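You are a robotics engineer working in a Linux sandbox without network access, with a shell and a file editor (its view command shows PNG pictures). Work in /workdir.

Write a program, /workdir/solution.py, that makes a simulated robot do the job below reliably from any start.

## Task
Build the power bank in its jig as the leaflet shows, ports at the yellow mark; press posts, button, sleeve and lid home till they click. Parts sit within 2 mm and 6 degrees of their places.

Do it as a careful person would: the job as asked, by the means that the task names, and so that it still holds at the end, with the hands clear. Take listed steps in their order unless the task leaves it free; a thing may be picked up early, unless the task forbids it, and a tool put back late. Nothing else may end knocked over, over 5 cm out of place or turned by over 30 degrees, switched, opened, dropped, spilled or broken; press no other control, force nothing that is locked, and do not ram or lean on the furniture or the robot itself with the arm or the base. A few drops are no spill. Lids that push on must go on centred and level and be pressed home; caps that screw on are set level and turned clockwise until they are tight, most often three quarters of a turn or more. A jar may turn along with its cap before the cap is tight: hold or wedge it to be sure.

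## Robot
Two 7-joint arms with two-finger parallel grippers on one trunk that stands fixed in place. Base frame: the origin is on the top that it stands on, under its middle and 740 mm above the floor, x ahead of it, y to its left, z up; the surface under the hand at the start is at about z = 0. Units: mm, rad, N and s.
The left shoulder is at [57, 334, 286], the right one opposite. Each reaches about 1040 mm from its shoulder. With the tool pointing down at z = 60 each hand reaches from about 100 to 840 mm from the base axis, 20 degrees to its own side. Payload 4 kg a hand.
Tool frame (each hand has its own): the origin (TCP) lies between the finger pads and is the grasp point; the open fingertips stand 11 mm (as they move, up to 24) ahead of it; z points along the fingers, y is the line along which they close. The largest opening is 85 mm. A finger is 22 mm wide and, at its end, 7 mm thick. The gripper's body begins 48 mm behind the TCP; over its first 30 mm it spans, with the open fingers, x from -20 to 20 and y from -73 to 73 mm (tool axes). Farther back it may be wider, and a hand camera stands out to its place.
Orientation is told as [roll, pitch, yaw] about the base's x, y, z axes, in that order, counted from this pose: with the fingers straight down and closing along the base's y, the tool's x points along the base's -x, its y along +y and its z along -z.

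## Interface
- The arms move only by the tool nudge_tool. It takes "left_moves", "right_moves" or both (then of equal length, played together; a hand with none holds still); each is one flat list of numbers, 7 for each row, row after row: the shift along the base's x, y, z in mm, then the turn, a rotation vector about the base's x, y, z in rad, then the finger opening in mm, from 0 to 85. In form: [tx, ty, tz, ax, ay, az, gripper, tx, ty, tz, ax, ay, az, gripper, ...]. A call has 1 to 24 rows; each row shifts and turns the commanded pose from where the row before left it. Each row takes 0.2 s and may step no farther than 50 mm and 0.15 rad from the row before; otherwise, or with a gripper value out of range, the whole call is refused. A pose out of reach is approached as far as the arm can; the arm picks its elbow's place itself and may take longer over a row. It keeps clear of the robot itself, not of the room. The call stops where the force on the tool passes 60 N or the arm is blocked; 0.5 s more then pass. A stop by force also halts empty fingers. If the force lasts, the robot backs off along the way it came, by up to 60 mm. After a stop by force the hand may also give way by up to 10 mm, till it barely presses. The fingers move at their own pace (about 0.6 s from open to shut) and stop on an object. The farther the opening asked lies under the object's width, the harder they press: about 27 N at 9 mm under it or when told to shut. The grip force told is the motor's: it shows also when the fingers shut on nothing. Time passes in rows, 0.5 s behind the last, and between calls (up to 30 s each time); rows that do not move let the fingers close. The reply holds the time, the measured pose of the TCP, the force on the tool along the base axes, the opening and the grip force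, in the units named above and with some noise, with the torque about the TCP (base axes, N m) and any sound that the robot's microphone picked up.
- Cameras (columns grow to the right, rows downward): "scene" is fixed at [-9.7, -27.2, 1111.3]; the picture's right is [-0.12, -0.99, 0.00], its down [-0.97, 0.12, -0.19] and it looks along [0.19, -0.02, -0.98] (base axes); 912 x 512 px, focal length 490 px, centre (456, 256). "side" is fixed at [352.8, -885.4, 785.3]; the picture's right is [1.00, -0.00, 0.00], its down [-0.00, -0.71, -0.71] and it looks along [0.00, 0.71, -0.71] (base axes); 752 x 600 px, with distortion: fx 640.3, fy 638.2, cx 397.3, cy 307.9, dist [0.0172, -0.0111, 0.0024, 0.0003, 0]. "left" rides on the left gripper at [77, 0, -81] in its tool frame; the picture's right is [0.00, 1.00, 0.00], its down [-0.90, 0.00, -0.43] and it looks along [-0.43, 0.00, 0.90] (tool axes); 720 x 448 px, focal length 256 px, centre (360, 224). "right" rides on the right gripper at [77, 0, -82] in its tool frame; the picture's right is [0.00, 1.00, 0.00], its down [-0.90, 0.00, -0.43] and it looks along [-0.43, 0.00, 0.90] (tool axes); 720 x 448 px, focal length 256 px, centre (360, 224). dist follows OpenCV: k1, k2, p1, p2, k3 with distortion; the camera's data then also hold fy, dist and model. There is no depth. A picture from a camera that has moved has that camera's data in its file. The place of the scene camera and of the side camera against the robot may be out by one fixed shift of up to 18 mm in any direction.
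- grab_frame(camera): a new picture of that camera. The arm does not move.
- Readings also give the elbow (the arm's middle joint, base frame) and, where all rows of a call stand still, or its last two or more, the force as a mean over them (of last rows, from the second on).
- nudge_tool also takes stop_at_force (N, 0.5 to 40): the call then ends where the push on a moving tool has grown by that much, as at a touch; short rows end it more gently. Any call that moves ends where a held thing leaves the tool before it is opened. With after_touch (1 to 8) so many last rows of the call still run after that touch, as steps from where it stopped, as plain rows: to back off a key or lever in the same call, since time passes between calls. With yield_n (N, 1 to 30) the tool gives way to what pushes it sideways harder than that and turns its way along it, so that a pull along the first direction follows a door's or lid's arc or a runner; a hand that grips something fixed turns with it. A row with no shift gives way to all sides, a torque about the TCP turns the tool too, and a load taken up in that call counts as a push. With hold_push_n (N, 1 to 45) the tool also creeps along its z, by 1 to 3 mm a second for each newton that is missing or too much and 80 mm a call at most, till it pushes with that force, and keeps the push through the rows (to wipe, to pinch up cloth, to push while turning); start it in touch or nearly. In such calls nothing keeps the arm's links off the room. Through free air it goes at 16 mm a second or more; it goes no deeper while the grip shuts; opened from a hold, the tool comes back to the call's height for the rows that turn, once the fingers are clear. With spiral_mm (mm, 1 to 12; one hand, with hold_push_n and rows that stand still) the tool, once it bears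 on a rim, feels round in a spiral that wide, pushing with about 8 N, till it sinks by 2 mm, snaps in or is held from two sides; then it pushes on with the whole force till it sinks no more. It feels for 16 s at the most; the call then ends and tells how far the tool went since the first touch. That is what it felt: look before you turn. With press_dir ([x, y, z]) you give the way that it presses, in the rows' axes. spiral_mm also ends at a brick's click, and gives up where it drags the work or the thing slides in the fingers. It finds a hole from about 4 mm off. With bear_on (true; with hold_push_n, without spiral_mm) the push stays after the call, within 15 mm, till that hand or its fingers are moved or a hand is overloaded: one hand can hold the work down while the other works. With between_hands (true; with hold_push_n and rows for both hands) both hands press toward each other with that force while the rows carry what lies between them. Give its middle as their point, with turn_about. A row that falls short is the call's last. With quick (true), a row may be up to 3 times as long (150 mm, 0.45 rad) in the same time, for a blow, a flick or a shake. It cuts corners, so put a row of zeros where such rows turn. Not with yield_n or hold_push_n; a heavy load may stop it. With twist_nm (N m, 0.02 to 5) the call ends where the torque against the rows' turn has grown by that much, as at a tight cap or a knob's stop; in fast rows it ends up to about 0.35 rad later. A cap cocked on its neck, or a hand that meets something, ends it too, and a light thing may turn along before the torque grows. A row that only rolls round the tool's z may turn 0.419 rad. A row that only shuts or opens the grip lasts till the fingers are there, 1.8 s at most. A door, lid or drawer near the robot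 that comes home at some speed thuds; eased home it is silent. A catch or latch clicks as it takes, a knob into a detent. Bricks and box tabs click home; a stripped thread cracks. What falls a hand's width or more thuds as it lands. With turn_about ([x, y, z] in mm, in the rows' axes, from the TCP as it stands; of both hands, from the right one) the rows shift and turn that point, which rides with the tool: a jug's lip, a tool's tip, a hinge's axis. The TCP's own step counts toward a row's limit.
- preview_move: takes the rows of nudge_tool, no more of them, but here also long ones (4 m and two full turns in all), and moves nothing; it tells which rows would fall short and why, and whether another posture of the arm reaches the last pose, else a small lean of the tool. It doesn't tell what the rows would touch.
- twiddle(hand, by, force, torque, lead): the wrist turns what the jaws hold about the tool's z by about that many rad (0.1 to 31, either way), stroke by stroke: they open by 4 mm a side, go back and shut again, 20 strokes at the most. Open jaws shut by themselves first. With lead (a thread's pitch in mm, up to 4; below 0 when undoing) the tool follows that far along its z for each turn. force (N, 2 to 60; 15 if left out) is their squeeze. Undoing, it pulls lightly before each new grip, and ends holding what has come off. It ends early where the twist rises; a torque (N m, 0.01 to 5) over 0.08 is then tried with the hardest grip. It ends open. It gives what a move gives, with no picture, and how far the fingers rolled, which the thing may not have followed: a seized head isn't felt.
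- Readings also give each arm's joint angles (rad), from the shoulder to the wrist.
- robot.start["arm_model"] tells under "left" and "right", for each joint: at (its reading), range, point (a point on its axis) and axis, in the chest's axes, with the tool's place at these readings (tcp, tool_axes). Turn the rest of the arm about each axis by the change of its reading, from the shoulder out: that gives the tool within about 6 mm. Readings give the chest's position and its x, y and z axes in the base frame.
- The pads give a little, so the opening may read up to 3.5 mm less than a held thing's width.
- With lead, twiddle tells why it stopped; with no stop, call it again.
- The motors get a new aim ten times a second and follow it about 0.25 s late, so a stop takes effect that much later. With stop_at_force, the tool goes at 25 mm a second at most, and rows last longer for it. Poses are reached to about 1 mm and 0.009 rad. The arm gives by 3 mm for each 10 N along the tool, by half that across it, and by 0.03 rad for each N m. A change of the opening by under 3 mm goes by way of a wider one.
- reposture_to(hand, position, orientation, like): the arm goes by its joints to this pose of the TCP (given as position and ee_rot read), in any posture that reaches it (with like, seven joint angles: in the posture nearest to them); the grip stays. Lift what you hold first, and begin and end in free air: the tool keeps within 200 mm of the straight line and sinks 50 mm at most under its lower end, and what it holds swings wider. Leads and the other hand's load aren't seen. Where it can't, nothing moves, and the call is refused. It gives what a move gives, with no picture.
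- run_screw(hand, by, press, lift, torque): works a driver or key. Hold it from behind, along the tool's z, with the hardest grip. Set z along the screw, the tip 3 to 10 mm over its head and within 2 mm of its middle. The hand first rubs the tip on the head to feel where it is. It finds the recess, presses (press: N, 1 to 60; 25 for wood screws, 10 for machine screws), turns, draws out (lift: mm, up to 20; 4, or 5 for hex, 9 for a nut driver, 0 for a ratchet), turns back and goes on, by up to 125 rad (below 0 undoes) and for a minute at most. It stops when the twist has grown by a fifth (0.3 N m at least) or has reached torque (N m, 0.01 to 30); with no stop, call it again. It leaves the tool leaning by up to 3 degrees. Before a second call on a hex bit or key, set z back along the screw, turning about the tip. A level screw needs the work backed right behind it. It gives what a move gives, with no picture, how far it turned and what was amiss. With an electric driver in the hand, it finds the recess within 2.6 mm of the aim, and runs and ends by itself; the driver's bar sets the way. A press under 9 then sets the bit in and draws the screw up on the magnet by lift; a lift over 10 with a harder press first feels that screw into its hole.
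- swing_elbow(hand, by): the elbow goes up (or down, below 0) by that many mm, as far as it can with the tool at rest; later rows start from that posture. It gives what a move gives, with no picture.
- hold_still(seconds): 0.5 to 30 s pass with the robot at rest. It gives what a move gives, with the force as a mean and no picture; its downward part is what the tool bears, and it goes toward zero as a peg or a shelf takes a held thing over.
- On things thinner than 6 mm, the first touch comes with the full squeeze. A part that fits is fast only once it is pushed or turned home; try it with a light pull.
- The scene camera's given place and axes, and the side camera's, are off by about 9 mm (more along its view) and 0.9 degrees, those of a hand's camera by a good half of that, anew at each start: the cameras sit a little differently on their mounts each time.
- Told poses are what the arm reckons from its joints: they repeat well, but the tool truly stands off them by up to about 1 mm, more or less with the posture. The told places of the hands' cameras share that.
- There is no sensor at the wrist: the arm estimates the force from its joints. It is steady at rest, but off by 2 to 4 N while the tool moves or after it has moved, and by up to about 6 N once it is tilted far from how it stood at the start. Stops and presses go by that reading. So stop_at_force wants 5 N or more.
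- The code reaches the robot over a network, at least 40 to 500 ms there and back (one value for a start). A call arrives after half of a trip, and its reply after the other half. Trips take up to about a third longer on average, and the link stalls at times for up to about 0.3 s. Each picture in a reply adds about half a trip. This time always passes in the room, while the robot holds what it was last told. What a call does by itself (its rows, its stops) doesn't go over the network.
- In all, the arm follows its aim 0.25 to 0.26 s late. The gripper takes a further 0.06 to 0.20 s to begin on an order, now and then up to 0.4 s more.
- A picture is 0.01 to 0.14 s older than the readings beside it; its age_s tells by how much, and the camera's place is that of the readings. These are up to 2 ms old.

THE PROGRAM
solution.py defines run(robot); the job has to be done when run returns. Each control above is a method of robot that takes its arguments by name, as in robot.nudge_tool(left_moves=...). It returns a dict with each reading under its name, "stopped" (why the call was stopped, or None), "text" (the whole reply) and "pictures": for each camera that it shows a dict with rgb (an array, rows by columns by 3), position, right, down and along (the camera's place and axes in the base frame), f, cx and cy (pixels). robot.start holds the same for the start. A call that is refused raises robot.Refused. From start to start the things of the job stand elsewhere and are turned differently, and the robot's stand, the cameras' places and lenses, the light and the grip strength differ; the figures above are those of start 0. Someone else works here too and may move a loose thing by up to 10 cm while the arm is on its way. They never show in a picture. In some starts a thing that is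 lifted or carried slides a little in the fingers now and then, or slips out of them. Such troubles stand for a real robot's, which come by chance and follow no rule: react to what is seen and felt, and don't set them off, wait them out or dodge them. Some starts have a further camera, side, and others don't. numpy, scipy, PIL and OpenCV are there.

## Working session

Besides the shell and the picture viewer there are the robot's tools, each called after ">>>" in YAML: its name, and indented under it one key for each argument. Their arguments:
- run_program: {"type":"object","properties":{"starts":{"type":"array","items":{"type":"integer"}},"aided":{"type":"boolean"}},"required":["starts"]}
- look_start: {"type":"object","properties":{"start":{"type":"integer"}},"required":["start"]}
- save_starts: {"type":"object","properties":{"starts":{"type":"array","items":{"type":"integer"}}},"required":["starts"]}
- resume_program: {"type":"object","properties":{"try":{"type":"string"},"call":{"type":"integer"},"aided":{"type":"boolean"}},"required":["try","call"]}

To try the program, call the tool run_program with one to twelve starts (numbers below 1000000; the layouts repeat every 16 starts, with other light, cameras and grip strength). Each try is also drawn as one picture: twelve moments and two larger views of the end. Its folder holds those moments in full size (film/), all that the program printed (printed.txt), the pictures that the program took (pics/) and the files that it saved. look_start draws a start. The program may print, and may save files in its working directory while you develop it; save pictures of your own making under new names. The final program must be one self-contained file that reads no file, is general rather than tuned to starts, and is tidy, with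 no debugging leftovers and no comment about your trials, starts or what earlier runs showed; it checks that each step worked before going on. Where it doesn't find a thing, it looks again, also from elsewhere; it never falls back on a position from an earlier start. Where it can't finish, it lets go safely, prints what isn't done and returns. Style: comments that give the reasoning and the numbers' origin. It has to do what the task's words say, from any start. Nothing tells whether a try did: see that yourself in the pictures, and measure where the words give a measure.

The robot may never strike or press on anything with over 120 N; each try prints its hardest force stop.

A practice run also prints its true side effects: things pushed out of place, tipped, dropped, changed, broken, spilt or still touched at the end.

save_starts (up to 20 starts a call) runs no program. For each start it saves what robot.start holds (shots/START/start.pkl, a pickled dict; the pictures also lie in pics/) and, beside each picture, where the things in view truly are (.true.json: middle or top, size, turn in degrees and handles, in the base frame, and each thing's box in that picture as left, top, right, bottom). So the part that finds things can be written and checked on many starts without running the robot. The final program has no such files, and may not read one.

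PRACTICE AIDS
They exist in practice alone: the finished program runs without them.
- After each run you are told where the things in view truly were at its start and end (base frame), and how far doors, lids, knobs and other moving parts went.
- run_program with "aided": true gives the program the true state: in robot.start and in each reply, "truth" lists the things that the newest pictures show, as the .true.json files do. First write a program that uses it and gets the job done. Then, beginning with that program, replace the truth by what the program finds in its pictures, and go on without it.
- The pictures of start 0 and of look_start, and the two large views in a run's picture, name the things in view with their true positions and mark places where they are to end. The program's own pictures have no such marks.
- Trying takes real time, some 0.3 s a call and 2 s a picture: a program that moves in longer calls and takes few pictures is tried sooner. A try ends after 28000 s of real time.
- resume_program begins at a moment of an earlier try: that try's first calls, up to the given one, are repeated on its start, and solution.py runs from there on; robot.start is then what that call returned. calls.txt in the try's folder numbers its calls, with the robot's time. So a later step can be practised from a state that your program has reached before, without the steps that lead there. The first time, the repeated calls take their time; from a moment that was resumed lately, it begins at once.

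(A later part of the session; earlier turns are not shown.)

```bash
cd /workdir && ls && wc -l src/*.py && cat src/10_geometry.py src/20_shapes.py
```

```text
ba.py
base0.py
cal0.pkl
dev.py
devhead.py
dump.py
ex_asm.py
ex_core.py
ex_fine.py
ex_show.py
kin.py
lay.py
mont.py
orth.py
pics
plot.py
runs
shots
solution.py
src
start0
t1.py
t2.py
t3.py
t4.py
t5.py
t6.py
t7.py
tri.py
  142 src/10_geometry.py
  168 src/20_shapes.py
  138 src/30_camera.py
  130 src/40_fit.py
   76 src/45_search.py
  147 src/50_arm.py
  801 total
import itertools

import cv2
import numpy as np
from scipy import fft, ndimage
from scipy.optimize import least_squares
from scipy.spatial.transform import Rotation

# ---------------------------------------------------------------------------
# Geometry. A pose is a 4 x 4 matrix; lengths are in mm, angles in rad.
# ---------------------------------------------------------------------------

PI = np.pi
X, Y, Z = np.eye(3)


def unit(v):
    v = np.asarray(v, float)
    return v / np.maximum(np.linalg.norm(v, axis=-1, keepdims=True), 1e-9)


def length(v):
    return np.linalg.norm(v, axis=-1)


def pose(place=(0, 0, 0), axes=np.eye(3)):
    result = np.eye(4)
    result[:3, :3], result[:3, 3] = axes, place
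    return result


def shift(x=0.0, y=0.0, z=0.0):
    return pose((x, y, z))


def turn(vector):
    return pose(axes=cv2.Rodrigues(np.array(vector, float))[0])


def turn_of(frame):
    return Rotation.from_matrix(frame[:3, :3]).as_rotvec()


def turn_about(point, vector):
    return pose(point) @ turn(vector) @ pose(-np.asarray(point))


def inverse(frame):
    return pose(-frame[:3, :3].T @ frame[:3, 3], frame[:3, :3].T)


def apply(frame, points):
    return np.asarray(points, float) @ frame[:3, :3].T + frame[:3, 3]


def swing(a, b):
    """The shortest turn, as a rotation vector, that takes direction a to b."""
    normal = np.cross(a, b)
    return unit(normal) * np.arctan2(length(normal), np.dot(a, b))


def yaw_of(frame):
    return np.arctan2(frame[1, 0], frame[0, 0])


def tilt_of(frame):
    return np.arccos(np.clip(frame[2, 2], -1, 1))


CORNERS = np.array(list(itertools.product((-1.0, 1.0), repeat=3)))


class Boxes:
    """A set of oriented boxes: what hides an edge, and what a hand must miss."""

    def __init__(self, frames=(), halves=()):
        self.frames = np.reshape(frames, (-1, 4, 4))
        self.halves = np.reshape(halves, (-1, 3))

    def __add__(self, other):
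        return Boxes(np.concatenate([self.frames, other.frames]),
                     np.concatenate([self.halves, other.halves]))

    def at(self, frame):
        return Boxes(frame @ self.frames, self.halves)

    def grown(self, margin):
        return Boxes(self.frames, np.maximum(self.halves + margin, 0.01))

    def corners(self):
        offsets = (CORNERS * self.halves[:, None]) @ self.frames[:, :3, :3].transpose(0, 2, 1)
        return offsets + self.frames[:, None, :3, 3]

    def local(self, points):
        return (np.reshape(points, (1, -1, 3)) - self.frames[:, None, :3, 3]) @ self.frames[:, :3, :3]

    def gaps(self, points):
        """Signed distance of every point (columns) from every box (rows)."""
        beyond = np.abs(self.local(points)) - self.halves[:, None]
        return length(np.maximum(beyond, 0)) + np.minimum(beyond.max(axis=-1), 0)

    def distance(self, points):
        return self.gaps(points).min(axis=0, initial=1e3)

    def near(self, points, radius):
        keep = self.gaps(points).min(axis=1) < radius
        return Boxes(self.frames[keep], self.halves[keep])

    def clearance(self, other):
        """The least gap between two sets of boxes, by separating axes; below 0 they overlap."""
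        mine, theirs = np.broadcast_arrays(self.frames[:, None], other.frames[None])
        a, b = mine[..., :3, :3].swapaxes(-1, -2), theirs[..., :3, :3].swapaxes(-1, -2)
        crossed = np.cross(a[:, :, :, None], b[:, :, None]).reshape(*a.shape[:2], 9, 3) + 1e-6 * X
        axes = np.concatenate([a, b, unit(crossed)], axis=2)
        apart = np.abs(axes @ (mine - theirs)[..., :3, 3:])
        reach = (np.abs(axes @ mine[..., :3, :3]) @ self.halves[:, None, :, None]
                 + np.abs(axes @ theirs[..., :3, :3]) @ other.halves[None, :, :, None])
        return (apart - reach).max(axis=2).min(initial=1e3)

    def hide(self, eye, points):
        """Which points have a box between them and the eye (slab test)."""
        start = self.local(eye)
        ray = self.local(points) - start
        ray[np.abs(ray) < 1e-9] = 1e-9
        a, b = (-self.halves[:, None] - start) / ray, (self.halves[:, None] - start) / ray
        enter, leave = np.minimum(a, b).max(axis=-1), np.maximum(a, b).min(axis=-1)
        return ((enter < leave) & (enter < 1) & (leave > 0)).any(axis=0)


def extents(*spans):
    """Each extent is given as a (low, high) pair, or as a half size."""
    return np.array([np.sort(s) if np.ndim(s) else (-s, s) for s in spans], float)


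def box(x, y, z):
    spans = extents(x, y, z)
    return Boxes(pose(spans.mean(axis=1)), (spans[:, 1] - spans[:, 0]) / 2)


def union(boxes):
    return sum(boxes, Boxes())

# ---------------------------------------------------------------------------
# What the things look like. The sizes were measured in close pictures; x runs
# along the bank, with the ports at -x, and z = 0 is the underside.
# ---------------------------------------------------------------------------

ANY, DARK, WHITE, YELLOW, BLUE, RED, ORANGE, GREEN, BRASS = range(9)
# A colour is a stretch from pale to full in the plane of log(red / green) and
# log(blue / green), with a tolerance, and a range of brightness (table = 105).
COLOURS = np.array([
    (0, 0, 0, 0.01, 9, -99, 999),
    (0, 0, -0.05, -0.05, 0.17, -99, 105),
    (0, 0, 0.03, -0.06, 0.15, 105, 999),
    (0.1, -0.5, 0.17, -1.1, 0.15, 110, 999),
    (-0.1, 0.28, -0.4, 0.55, 0.15, -99, 999),
    (0.45, -0.04, 1.25, -0.12, 0.17, -99, 999),
    (0.42, -0.38, 0.7, -0.9, 0.15, -99, 999),
    (-0.2, -0.32, -0.7, -0.6, 0.15, -99, 999),
    (0.15, -0.52, 0.28, -1.2, 0.15, -99, 999)], np.float32)


class Shape:
    """Solid boxes, and points along the outlines of the faces.

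    Each row of `marks` holds a point, the way out of its face, the face's
    normal, the length of outline that it stands for and the face's colour.
    The flank of a rod has no normal: there the point lies on the axis, and
    the way out is as long as the radius.
    """

    def __init__(self, marks=(), blocks=Boxes(), rods=Boxes()):
        self.marks, self.blocks, self.rods = np.reshape(marks, (-1, 11)), blocks, rods
        self.solids = blocks + rods
        # Only what surely lies inside the shape is taken to hide an edge.
        self.hiders = (blocks + Boxes(rods.frames, rods.halves * (0.7, 0.7, 1))).grown(-0.15)

    def __add__(self, other):
        return Shape(np.concatenate([self.marks, other.marks]), self.blocks + other.blocks, self.rods + other.rods)

    def at(self, frame):
        marks = self.marks.copy()
        marks[:, :9] = (marks[:, :9].reshape(-1, 3) @ frame[:3, :3].T).reshape(-1, 9)
        marks[:, :3] += frame[:3, 3]
        return Shape(marks, self.blocks.at(frame), self.rods.at(frame))

    def outline(self, eye):
        """Points, tangents, ways out and colours of the faces turned to the eye."""
        point, out, normal, span, colour = np.split(self.marks.copy(), (3, 6, 9, 10), axis=1)
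        flank = length(normal) < 0.5
        axis, radius, sight = unit(out[flank]), length(out[flank])[:, None], eye - point[flank]
        sight -= axis * (sight * axis).sum(axis=1, keepdims=True)
        sine = np.minimum(radius / (length(sight)[:, None] + 1e-6), 1)
        normal[flank], out[flank] = unit(sight), np.cross(axis, unit(sight))
        point[flank] += radius * (out[flank] * np.sqrt(1 - sine ** 2) + normal[flank] * sine)
        facing = (unit(eye - point) * normal).sum(axis=1) > 0.12
        tangent = np.cross(normal, out) * span
        return point[facing], tangent[facing], out[facing], colour[facing, 0].astype(int)


def marked(points, out, normal, span, colour):
    columns = [np.broadcast_to(v, points.shape) for v in (points, out, normal)]
    return Shape(np.column_stack(columns + [np.full((len(points), 2), (span, colour))]))


def stations(low, high):
    """Places about 1.2 mm apart along an edge, clear of its rounded corners."""
    inset = min(2.0, (high - low) / 4)
    return np.linspace(low + inset, high - inset, max(2, int((high - low - 2 * inset) / 1.2)))


def panel(x, y, z, colour, facing=1, out=1):
    """A level rectangle; with out = -1, a window in a face of that colour."""
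    spans, result = extents(x, y), Shape()
    for axis, side in itertools.product((0, 1), (0, 1)):
        along, across = np.eye(3)[[1 - axis, axis]]
        points = np.outer(stations(*spans[1 - axis]), along) + across * spans[axis, side] + Z * z
        result += marked(points, across * (2 * side - 1) * out, Z * facing, 1.2, colour)
    return result


def spokes(radius):
    angles = np.linspace(0, 2 * PI, int(2 * PI * radius / 0.8), endpoint=False)
    return np.outer(np.cos(angles), X) + np.outer(np.sin(angles), Y)


def disc(radius, z, colour, facing=1):
    return marked(spokes(radius) * radius + Z * z, spokes(radius), Z * facing, 1.2, colour)


def holes(places, radius, z, colour, facing=1):
    rim = marked(spokes(radius) * radius + Z * z, -spokes(radius), Z * facing, 1.2, colour)
    return sum((rim.at(shift(x)) for x in places), Shape())


def block(x, y, z, colour):
    spans, result = extents(x, y, z), Shape(blocks=box(x, y, z))
    for axis, side in itertools.product(range(3), (0, 1)):
        order = np.roll(range(3), 2 - axis)
        face = panel(*spans[order[:2]], spans[axis, side], colour, facing=2 * side - 1)
        result += face.at(pose(axes=np.eye(3)[:, order]))
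    return result


def topped(x, y, z, colour=WHITE):
    """A metal box of which only the top has a steady look."""
    return Shape(blocks=box(x, y, z)) + panel(x, y, z[1], colour)


def rod(radius, low, high, colour):
    result, around = Shape(rods=box(radius, radius, (low, high))), spokes(radius)
    for end, way in ((low, -Z), (high, Z)):
        result += marked(around * radius + Z * end, way, around, 1.2, colour)
        result += marked(np.outer(stations(low, high), Z), way * radius, 0, 1.2, colour)
    return result


def both_ends(shape):
    return shape + shape.at(turn(Z * PI))


POST_PLACES, CELL_PLACES, SWITCH_PLACE = (-73, 73), (-55, -33, -11, 11, 33, 55), 48
MAT_TOP, JIG_TOP = 8, 22

RACK = block(95, 16, (0, 14), WHITE) + holes((-75, -25, 25), 9.5, 14, WHITE) + holes((75,), 4.5, 14, WHITE)
# The jig's origin is the middle of its pocket's floor. The sides of its steel
# stops mirror the room, so only their tops count.
JIG = (panel(103.3, 37.1, -0.6, DARK) + Shape(blocks=box(103, 37, (MAT_TOP - JIG_TOP, -0.6)))
       + both_ends(topped((84.2, 89.5), 20.5, (0, 4.3)) + topped((66.5, 83), (16, 20.5), (0, 4.3))
                   + topped((66.5, 83), (-20.5, -16), (0, 4.3)))
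       + panel((-103, -92), 34.2, 0, YELLOW) + panel((-92, -45), (-34.2, -24), 0, YELLOW))


def bar(height, colour):
    """A part that is threaded on the two posts."""
    return (block(79.9, 11.95, (0, height), colour) + holes(POST_PLACES, 4.4, height, colour)
            + holes(POST_PLACES, 4.4, 0, colour, facing=-1))


def rail(colour):
    """The metal strip shows on both faces, its contact spots only on top."""
    return (bar(4.2, colour) + panel(66.2, 4.1, 4.2, colour, out=-1) + panel(66.2, 4.1, 0, colour, -1, out=-1)
            + holes(CELL_PLACES, 2.5, 4.2, ANY))


def lid_openings(z, facing):
    windows = [panel((x - w, x + w), h, z, WHITE, facing, out=-1)
               for x, w, h in ((-52, 8.3, 4.5), (-28, 8.3, 4.5), (-6, 5.5, 2.8))]
    return sum(windows, holes((SWITCH_PLACE,), 6.2, z, WHITE, facing))


SHAPES = {
    "foot": block(82.9, 14.85, (0, 6), DARK) + block(80.1, 12.05, (6, 10), DARK) + holes(POST_PLACES, 4.8, 10, DARK),
    "post": rod(4, 1.3, 87.7, BRASS) + disc(2.7, 89, BRASS) + disc(2.7, 0, BRASS, facing=-1),
    "minus rail": rail(BLUE),
    "plus rail": rail(RED),
    "deep spacer": bar(20, DARK) + holes(CELL_PLACES, 10.4, 20, DARK) + holes(CELL_PLACES, 9.55, 0, DARK, -1),
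    "cell": (rod(9, 0.6, 64.4, GREEN) + disc(8.8, 64.7, GREEN) + disc(8.8, 0.3, GREEN, facing=-1)
             + holes((0,), 6.75, 65, GREEN) + holes((0,), 6.45, 0, GREEN, facing=-1)
             + rod(3.4, 65, 66.8, ANY) + disc(3.4, 66.8, ANY)),
    "shallow spacer": bar(12, WHITE) + holes(CELL_PLACES, 5.3, 12, WHITE) + holes(CELL_PLACES, 10.45, 0, WHITE, -1),
    "board": (bar(1.4, GREEN) + topped((-59.3, -44.7), 3.4, (1, 12.8), ANY) + topped((-35.3, -20.7), 3.4, (1, 12.8), ANY)
              + topped((-10.5, -1.5), 1.7, (1, 12.8), ANY) + topped((44.6, 51.4), 3.4, (1, 4.5), ANY)),
    "button": rod(5, 0, 9.7, ORANGE) + disc(5, 9.8, ORANGE) + disc(5, 0, ORANGE, facing=-1),
    "sleeve": (block(83, 14.9, (0, 88), BLUE) + panel(80.9, 12.8, 88, BLUE, out=-1)
               + panel(80.9, 12.8, 0, BLUE, -1, out=-1)),
    "lid": block(80.1, 12, (0, 4.5), WHITE) + block(83, 15, (4.5, 10), WHITE) + lid_openings(10, 1) + lid_openings(0, -1),
}
```

```bash
cd /workdir && cat src/30_camera.py src/40_fit.py
```

```text
# ---------------------------------------------------------------------------
# The gripper's shape, and the hand cameras
# ---------------------------------------------------------------------------

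def fingertip(opening):
    """How far the fingertips stand ahead of the TCP.

    The fingers swing on 57 mm links, which gives the data sheet's 11 mm when
    open and 24 mm when shut.
    """
    return np.sqrt(57.15 ** 2 - (opening / 2 - 5.3) ** 2) - 33.0


def link_box(start, end, half_width):
    """A link between two joints, which are given by their y and z."""
    start, end = np.r_[0, start], np.r_[0, end]
    return box(half_width, 7, length(end - start) / 2 + 6).at(pose((start + end) / 2) @ turn(swing(Z, end - start)))


def gripper_boxes(opening):
    """Fingers, links and palm in the tool frame, as the other hand's camera shows them."""
    tip, inner = fingertip(opening), opening / 2
    finger = (box(11, (inner, inner + 7.5), (tip - 40, tip))
              + box(8, (inner + 7, inner + 14), (tip - 42, tip - 14))
              + box(14, (inner + 1, inner + 30), (tip - 62, tip - 41))
              + link_box((12.7, -78), (inner + 7.4, tip - 48), 19.5)
              + link_box((60, -82), (inner + 26, tip - 59), 15))
    return finger + finger.at(turn(Z * PI)) + box(20, 30, (-140, -50)) + box(38, 43, (-140, -68))


# The camera in the tool frame, by the data sheet.
NOMINAL_MOUNT = pose((76.8, 0, -81.4), np.array([[0, 1, 0], unit([-0.9028, 0, -0.43]),
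                                                 unit([-0.43, 0, 0.9028])]).T)


class Lens:
    """What is learnt about one hand camera: its mounting error and colour cast."""

    def __init__(self):
        self.error = np.eye(4)
        self.gain = np.ones(3, np.float32)


class View:
    """One picture of a hand camera."""

    def __init__(self, picture, tool, opening, lens):
        self.rgb = np.ascontiguousarray(picture["rgb"], np.uint8)
        self.tool, self.opening, self.lens = tool, opening, lens
        self.f, self.mask = picture["f"], None
        self.centre = np.array([picture["cx"], picture["cy"]]) - 0.5  # pixel centres
        # The told camera and the told tool each have a small error of their
        # own, so the mean of the two is taken.
        axes = np.array([picture["right"], picture["down"], picture["along"]]).T
        by_tool = tool @ NOMINAL_MOUNT
        gap = inverse(by_tool) @ pose(picture["position"], axes)
        self.told = by_tool @ pose(gap[:3, 3] / 2) @ turn(turn_of(gap) / 2)

    @property
    def frame(self):
        return self.told @ self.lens.error

    @property
    def eye(self):
        return self.frame[:3, 3]

    def project(self, points):
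        local = apply(inverse(self.frame), points)
        return local[..., :2] / np.maximum(local[..., 2:], 1.0) * self.f + self.centre

    def shows(self, points):
        """Which points lie in the picture, and not behind the hand's own fingers."""
        if self.mask is None:
            self.mask = cv2.erode(self.free_mask(), np.ones((7, 7), np.uint8), borderValue=0)
        pixels = np.clip(self.project(points), -1, 2000)
        return sample(self.mask, pixels.reshape(-1, *pixels.shape[-2:]), cv2.INTER_NEAREST).reshape(pixels.shape[:-1]) > 0

    def free_mask(self):
        """1 where the picture shows the room, 0 on the hand's own fingers."""
        mask = np.ones(self.rgb.shape[:2], np.uint8)
        for corners in self.project(gripper_boxes(self.opening).grown(1.5).at(self.tool).corners()):
            cv2.fillConvexPoly(mask, cv2.convexHull(corners.astype(np.int32)), 0)
        return mask


def sample(image, pixels, interpolation=cv2.INTER_LINEAR):
    pixels = pixels.astype(np.float32)
    return cv2.remap(image, pixels[..., 0], pixels[..., 1], interpolation)


def balance_colours(views):
    """Make the greys grey, and give the table a set brightness."""
    pixels = np.concatenate([view.rgb[:250:8, ::8].reshape(-1, 3) for view in views]) + 1.0
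    ratios = pixels / pixels[:, 1:2]
    cast = np.median(ratios[np.abs(np.log(ratios)).max(axis=1) < 0.15], axis=0)
    views[0].lens.gain = (105 / np.median(pixels[:, 1]) / cast).astype(np.float32)


def matched_rays(views):
    """Features seen in two views each: the view numbers and the camera rays."""
    sift = cv2.SIFT_create(nfeatures=900, contrastThreshold=0.02, enable_precise_upscale=True)
    features = []
    for view in views:
        mask = cv2.erode(view.free_mask(), np.ones((25, 25), np.uint8))
        keys, descriptors = sift.detectAndCompute(cv2.cvtColor(view.rgb, cv2.COLOR_RGB2GRAY), mask)
        sharp = [n for n, key in enumerate(keys) if key.size < 7]  # big blobs are placed loosely
        rays = unit([[*(keys[n].pt - view.centre), view.f] for n in sharp])
        features.append((rays, descriptors[sharp]) if len(sharp) > 2 else None)
    numbers, rays = [], []
    for i, j in itertools.combinations(range(len(views)), 2):
        if features[i] and features[j] and length(views[i].eye - views[j].eye) > 25:
            for best, second in cv2.BFMatcher().knnMatch(features[i][1], features[j][1], k=2):
                if best.distance < 0.7 * second.distance:
                    numbers.append((i, j))
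                    rays.append((features[i][0][best.queryIdx], features[j][0][best.trainIdx]))
    return np.array(numbers), np.array(rays)


def calibrate_by_features(views):
    """Find the mounting error that makes the rays to each feature meet."""
    numbers, rays = matched_rays(views)
    told = np.array([view.told for view in views])

    def misses(error, keep):
        frames = (told @ pose(error[:3]) @ turn(error[3:]))[numbers[keep]]
        world = np.einsum("nkij,nkj->nki", frames[..., :3, :3], rays[keep])
        base = frames[:, 1, :3, 3] - frames[:, 0, :3, 3]
        spans = np.cross(base[:, None], world)
        return views[0].f * (spans[:, 0] * world[:, 1]).sum(axis=1) / length(spans.reshape(-1, 6))

    error = np.zeros(6)
    # Pixels. A mount that is 10 mm and a degree off misses by up to about 15.
    for gate, scale in ((18, 3), (4, 0.6), (1.2, 0.2)):
        keep = np.abs(misses(error, slice(None))) < gate
        error = least_squares(misses, error, args=(keep,), loss="cauchy", f_scale=scale, x_scale="jac").x
    views[0].lens.error = pose(error[:3]) @ turn(error[3:])

# ---------------------------------------------------------------------------
# Fitting a shape to pictures
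# ---------------------------------------------------------------------------

STEP = 0.5  # pixels between the samples of a profile


def colour_match(rgb, colour):
    """How well each pixel fits a colour, from 0 to 1."""
    pale_x, pale_y, full_x, full_y, tolerance, darkest, brightest = np.moveaxis(COLOURS[colour], -1, 0)
    red, green, blue = np.moveaxis(rgb, -1, 0)
    x, y = np.log((red + 12) / (green + 12)) - pale_x, np.log((blue + 12) / (green + 12)) - pale_y
    run_x, run_y = full_x - pale_x, full_y - pale_y
    along = np.clip((x * run_x + y * run_y) / (run_x ** 2 + run_y ** 2), 0, 1)
    hue = np.exp(-0.5 * ((x - along * run_x) ** 2 + (y - along * run_y) ** 2) / tolerance ** 2)
    bright = np.maximum(np.maximum(red, green), blue)
    return hue * np.clip(np.minimum(bright - darkest, brightest - bright) / 60 + 0.5, 0, 1)


class Edges:
    """A shape's outline in one view, with the picture's edges across it."""

    def __init__(self, view, shape, hiders, spacing):
        self.view = view
        point, tangent, out, colour = shape.outline(view.eye)
        pixel = view.project(point)
        along = view.project(point + tangent) - pixel
        # Thin the points out to an even spacing in the picture.
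        inside = view.shows(point)
        keep = np.flatnonzero(np.diff((length(along) * inside).cumsum() // spacing, prepend=0))
        keep = keep[~(hiders + shape.hiders).hide(view.eye, point[keep])]
        self.point, self.pixel, self.colour = point[keep], pixel[keep], colour[keep]
        self.along = unit(along[keep])
        self.normal = self.along[:, ::-1] * (-1, 1)  # out of the face, as it is seen from the front

    def __len__(self):
        return len(self.point)

    def rates(self, pivot):
        """Pixels that each point moves outward per shift and turn of the pivot frame."""
        camera = self.view.frame
        local = apply(inverse(camera), self.point)
        push = np.column_stack([self.normal, -(self.normal * local[:, :2]).sum(axis=1) / local[:, 2]])
        push = (push * self.view.f / local[:, 2:]) @ camera[:3, :3].T @ pivot[:3, :3]
        return np.column_stack([push, np.cross(apply(inverse(pivot), self.point), push)])

    def scan(self, reach):
        """The edges within reach: how much each looks like the face's, and its offset."""
        steps = int(reach / STEP) + 6
        offsets = np.arange(-steps, steps + 1) * STEP
        line = self.pixel[:, None] + self.normal[:, None] * offsets[:, None]
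        left, middle, right = (sample(self.view.rgb, line + self.along[:, None] * side, cv2.INTER_CUBIC)
                               .astype(np.float32) for side in (-1, 0, 1))
        rgb = ndimage.gaussian_filter1d(left + middle + right, 1.1, axis=1) / 3
        slope = length(np.gradient(rgb, STEP, axis=1))
        sideways = ndimage.uniform_filter1d(length(right - left), 3, axis=1) / 2
        before, after = np.roll(slope, 1, axis=1), np.roll(slope, -1, axis=1)
        peak = (slope > before) & (slope >= after) & (np.abs(offsets) <= reach)
        where = offsets + STEP * 0.5 * (after - before) / np.maximum(2 * slope - before - after, 1e-3) * peak
        # Grain gives slopes of about 2 levels a pixel, more where it is bright.
        contrast = np.maximum(slope ** 2 - sideways ** 2, 0) / (2.5 + rgb.mean(axis=2) / 25) ** 2
        inner = colour_match(rgb * self.view.lens.gain, self.colour[:, None])
        inner = np.maximum(np.roll(inner, 2, axis=1), np.roll(inner, 4, axis=1))
        return peak * contrast / (1 + contrast) * (0.15 + 0.85 * inner), where


def moved(pivot, change):
    return pivot @ pose(change[:3]) @ turn(change[3:]) @ inverse(pivot)


def best_change(score, rates, spread, so_far):
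    """Random search for the small move that puts most points on edges."""
    random = np.random.default_rng(0)
    rows, middle = np.arange(len(score))[:, None] * score.shape[1], score.shape[1] // 2
    mean, scatter = np.zeros(6), np.eye(6)
    for _ in range(9):
        tries = mean + random.standard_normal((160, 6)) @ np.linalg.cholesky(scatter).T
        offsets = (rates * spread / STEP) @ tries.T
        blur = np.clip(0.5 * np.median(offsets.std(axis=1)), 1.2, 12)
        soft = np.minimum(ndimage.gaussian_filter1d(score, blur, axis=1) * blur * 2.5, 1)
        columns = np.clip(offsets + middle + 0.5, 0, 2 * middle).astype(int)
        merit = soft.ravel()[rows + columns].mean(axis=0) - 0.004 * ((tries + so_far / spread) ** 2).sum(axis=1)
        elite = tries[np.argsort(-merit)[:20]]
        mean, scatter = elite.mean(axis=0), 0.7 * np.cov(elite.T) + 0.3 * scatter
    return mean * spread


def nearest_edges(score, where, offsets, width):
    """For each point, the weight and offset of the best edge near it."""
    weights = score * np.exp(-0.5 * ((where - offsets[:, None]) / width) ** 2)
    best = (np.arange(len(score)), weights.argmax(axis=1))
    return weights[best], where[best]


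def polish(score, where, rates, spread, so_far):
    """Least squares on the nearest edges. An edge is good to about a pixel,
    counting that its neighbours share its error."""
    change = np.zeros(len(spread))
    for width in (1.2, 1.0, 0.8, 0.6, 0.6):
        weight, offset = nearest_edges(score, where, rates @ change, width)
        normal = rates.T @ (rates * weight[:, None]) + np.diag(spread ** -2.0)
        change = np.linalg.solve(normal, rates.T @ (weight * offset) - so_far / spread ** 2)
    return change


def fit(shape, frame, views, spread, hiders=Boxes(), pivot=None):
    """Move a shape from a guess onto its edges in the views.

    `spread` tells how far off the guess may be, in shifts and turns of the
    pivot frame (by default the base axes, at the shape's middle). Returns the
    pose and the share of the outline that the pictures bear out.
    """
    corners = shape.solids.at(frame).corners().reshape(-1, 3)
    pivot = pose(corners.mean(axis=0)) if pivot is None else pivot
    spread, total, share = np.array(spread, float), np.zeros(6), 0.0
    hiders = hiders.near(pivot[:3, 3], 250)
    for searching, spacing in ((True, 5), (False, 3), (False, 3)):
        placed = shape.at(moved(pivot, total) @ frame)
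        outlines = [edges for view in views if len(edges := Edges(view, placed, hiders, spacing))]
        if sum(map(len, outlines)) < 6:
            return frame, 0.0
        rates = np.concatenate([edges.rates(pivot) for edges in outlines])
        reach = np.clip(2.5 * np.percentile(length(rates * spread), 90), 3, 40) if searching else 3
        score, where = map(np.concatenate, zip(*(edges.scan(reach) for edges in outlines)))
        change = best_change(score, rates, spread, total) if searching else polish(score, where, rates, spread, total)
        total += change
        share = nearest_edges(score, where, rates @ change, 1.0)[0].mean()
    return moved(pivot, total) @ frame, share
```

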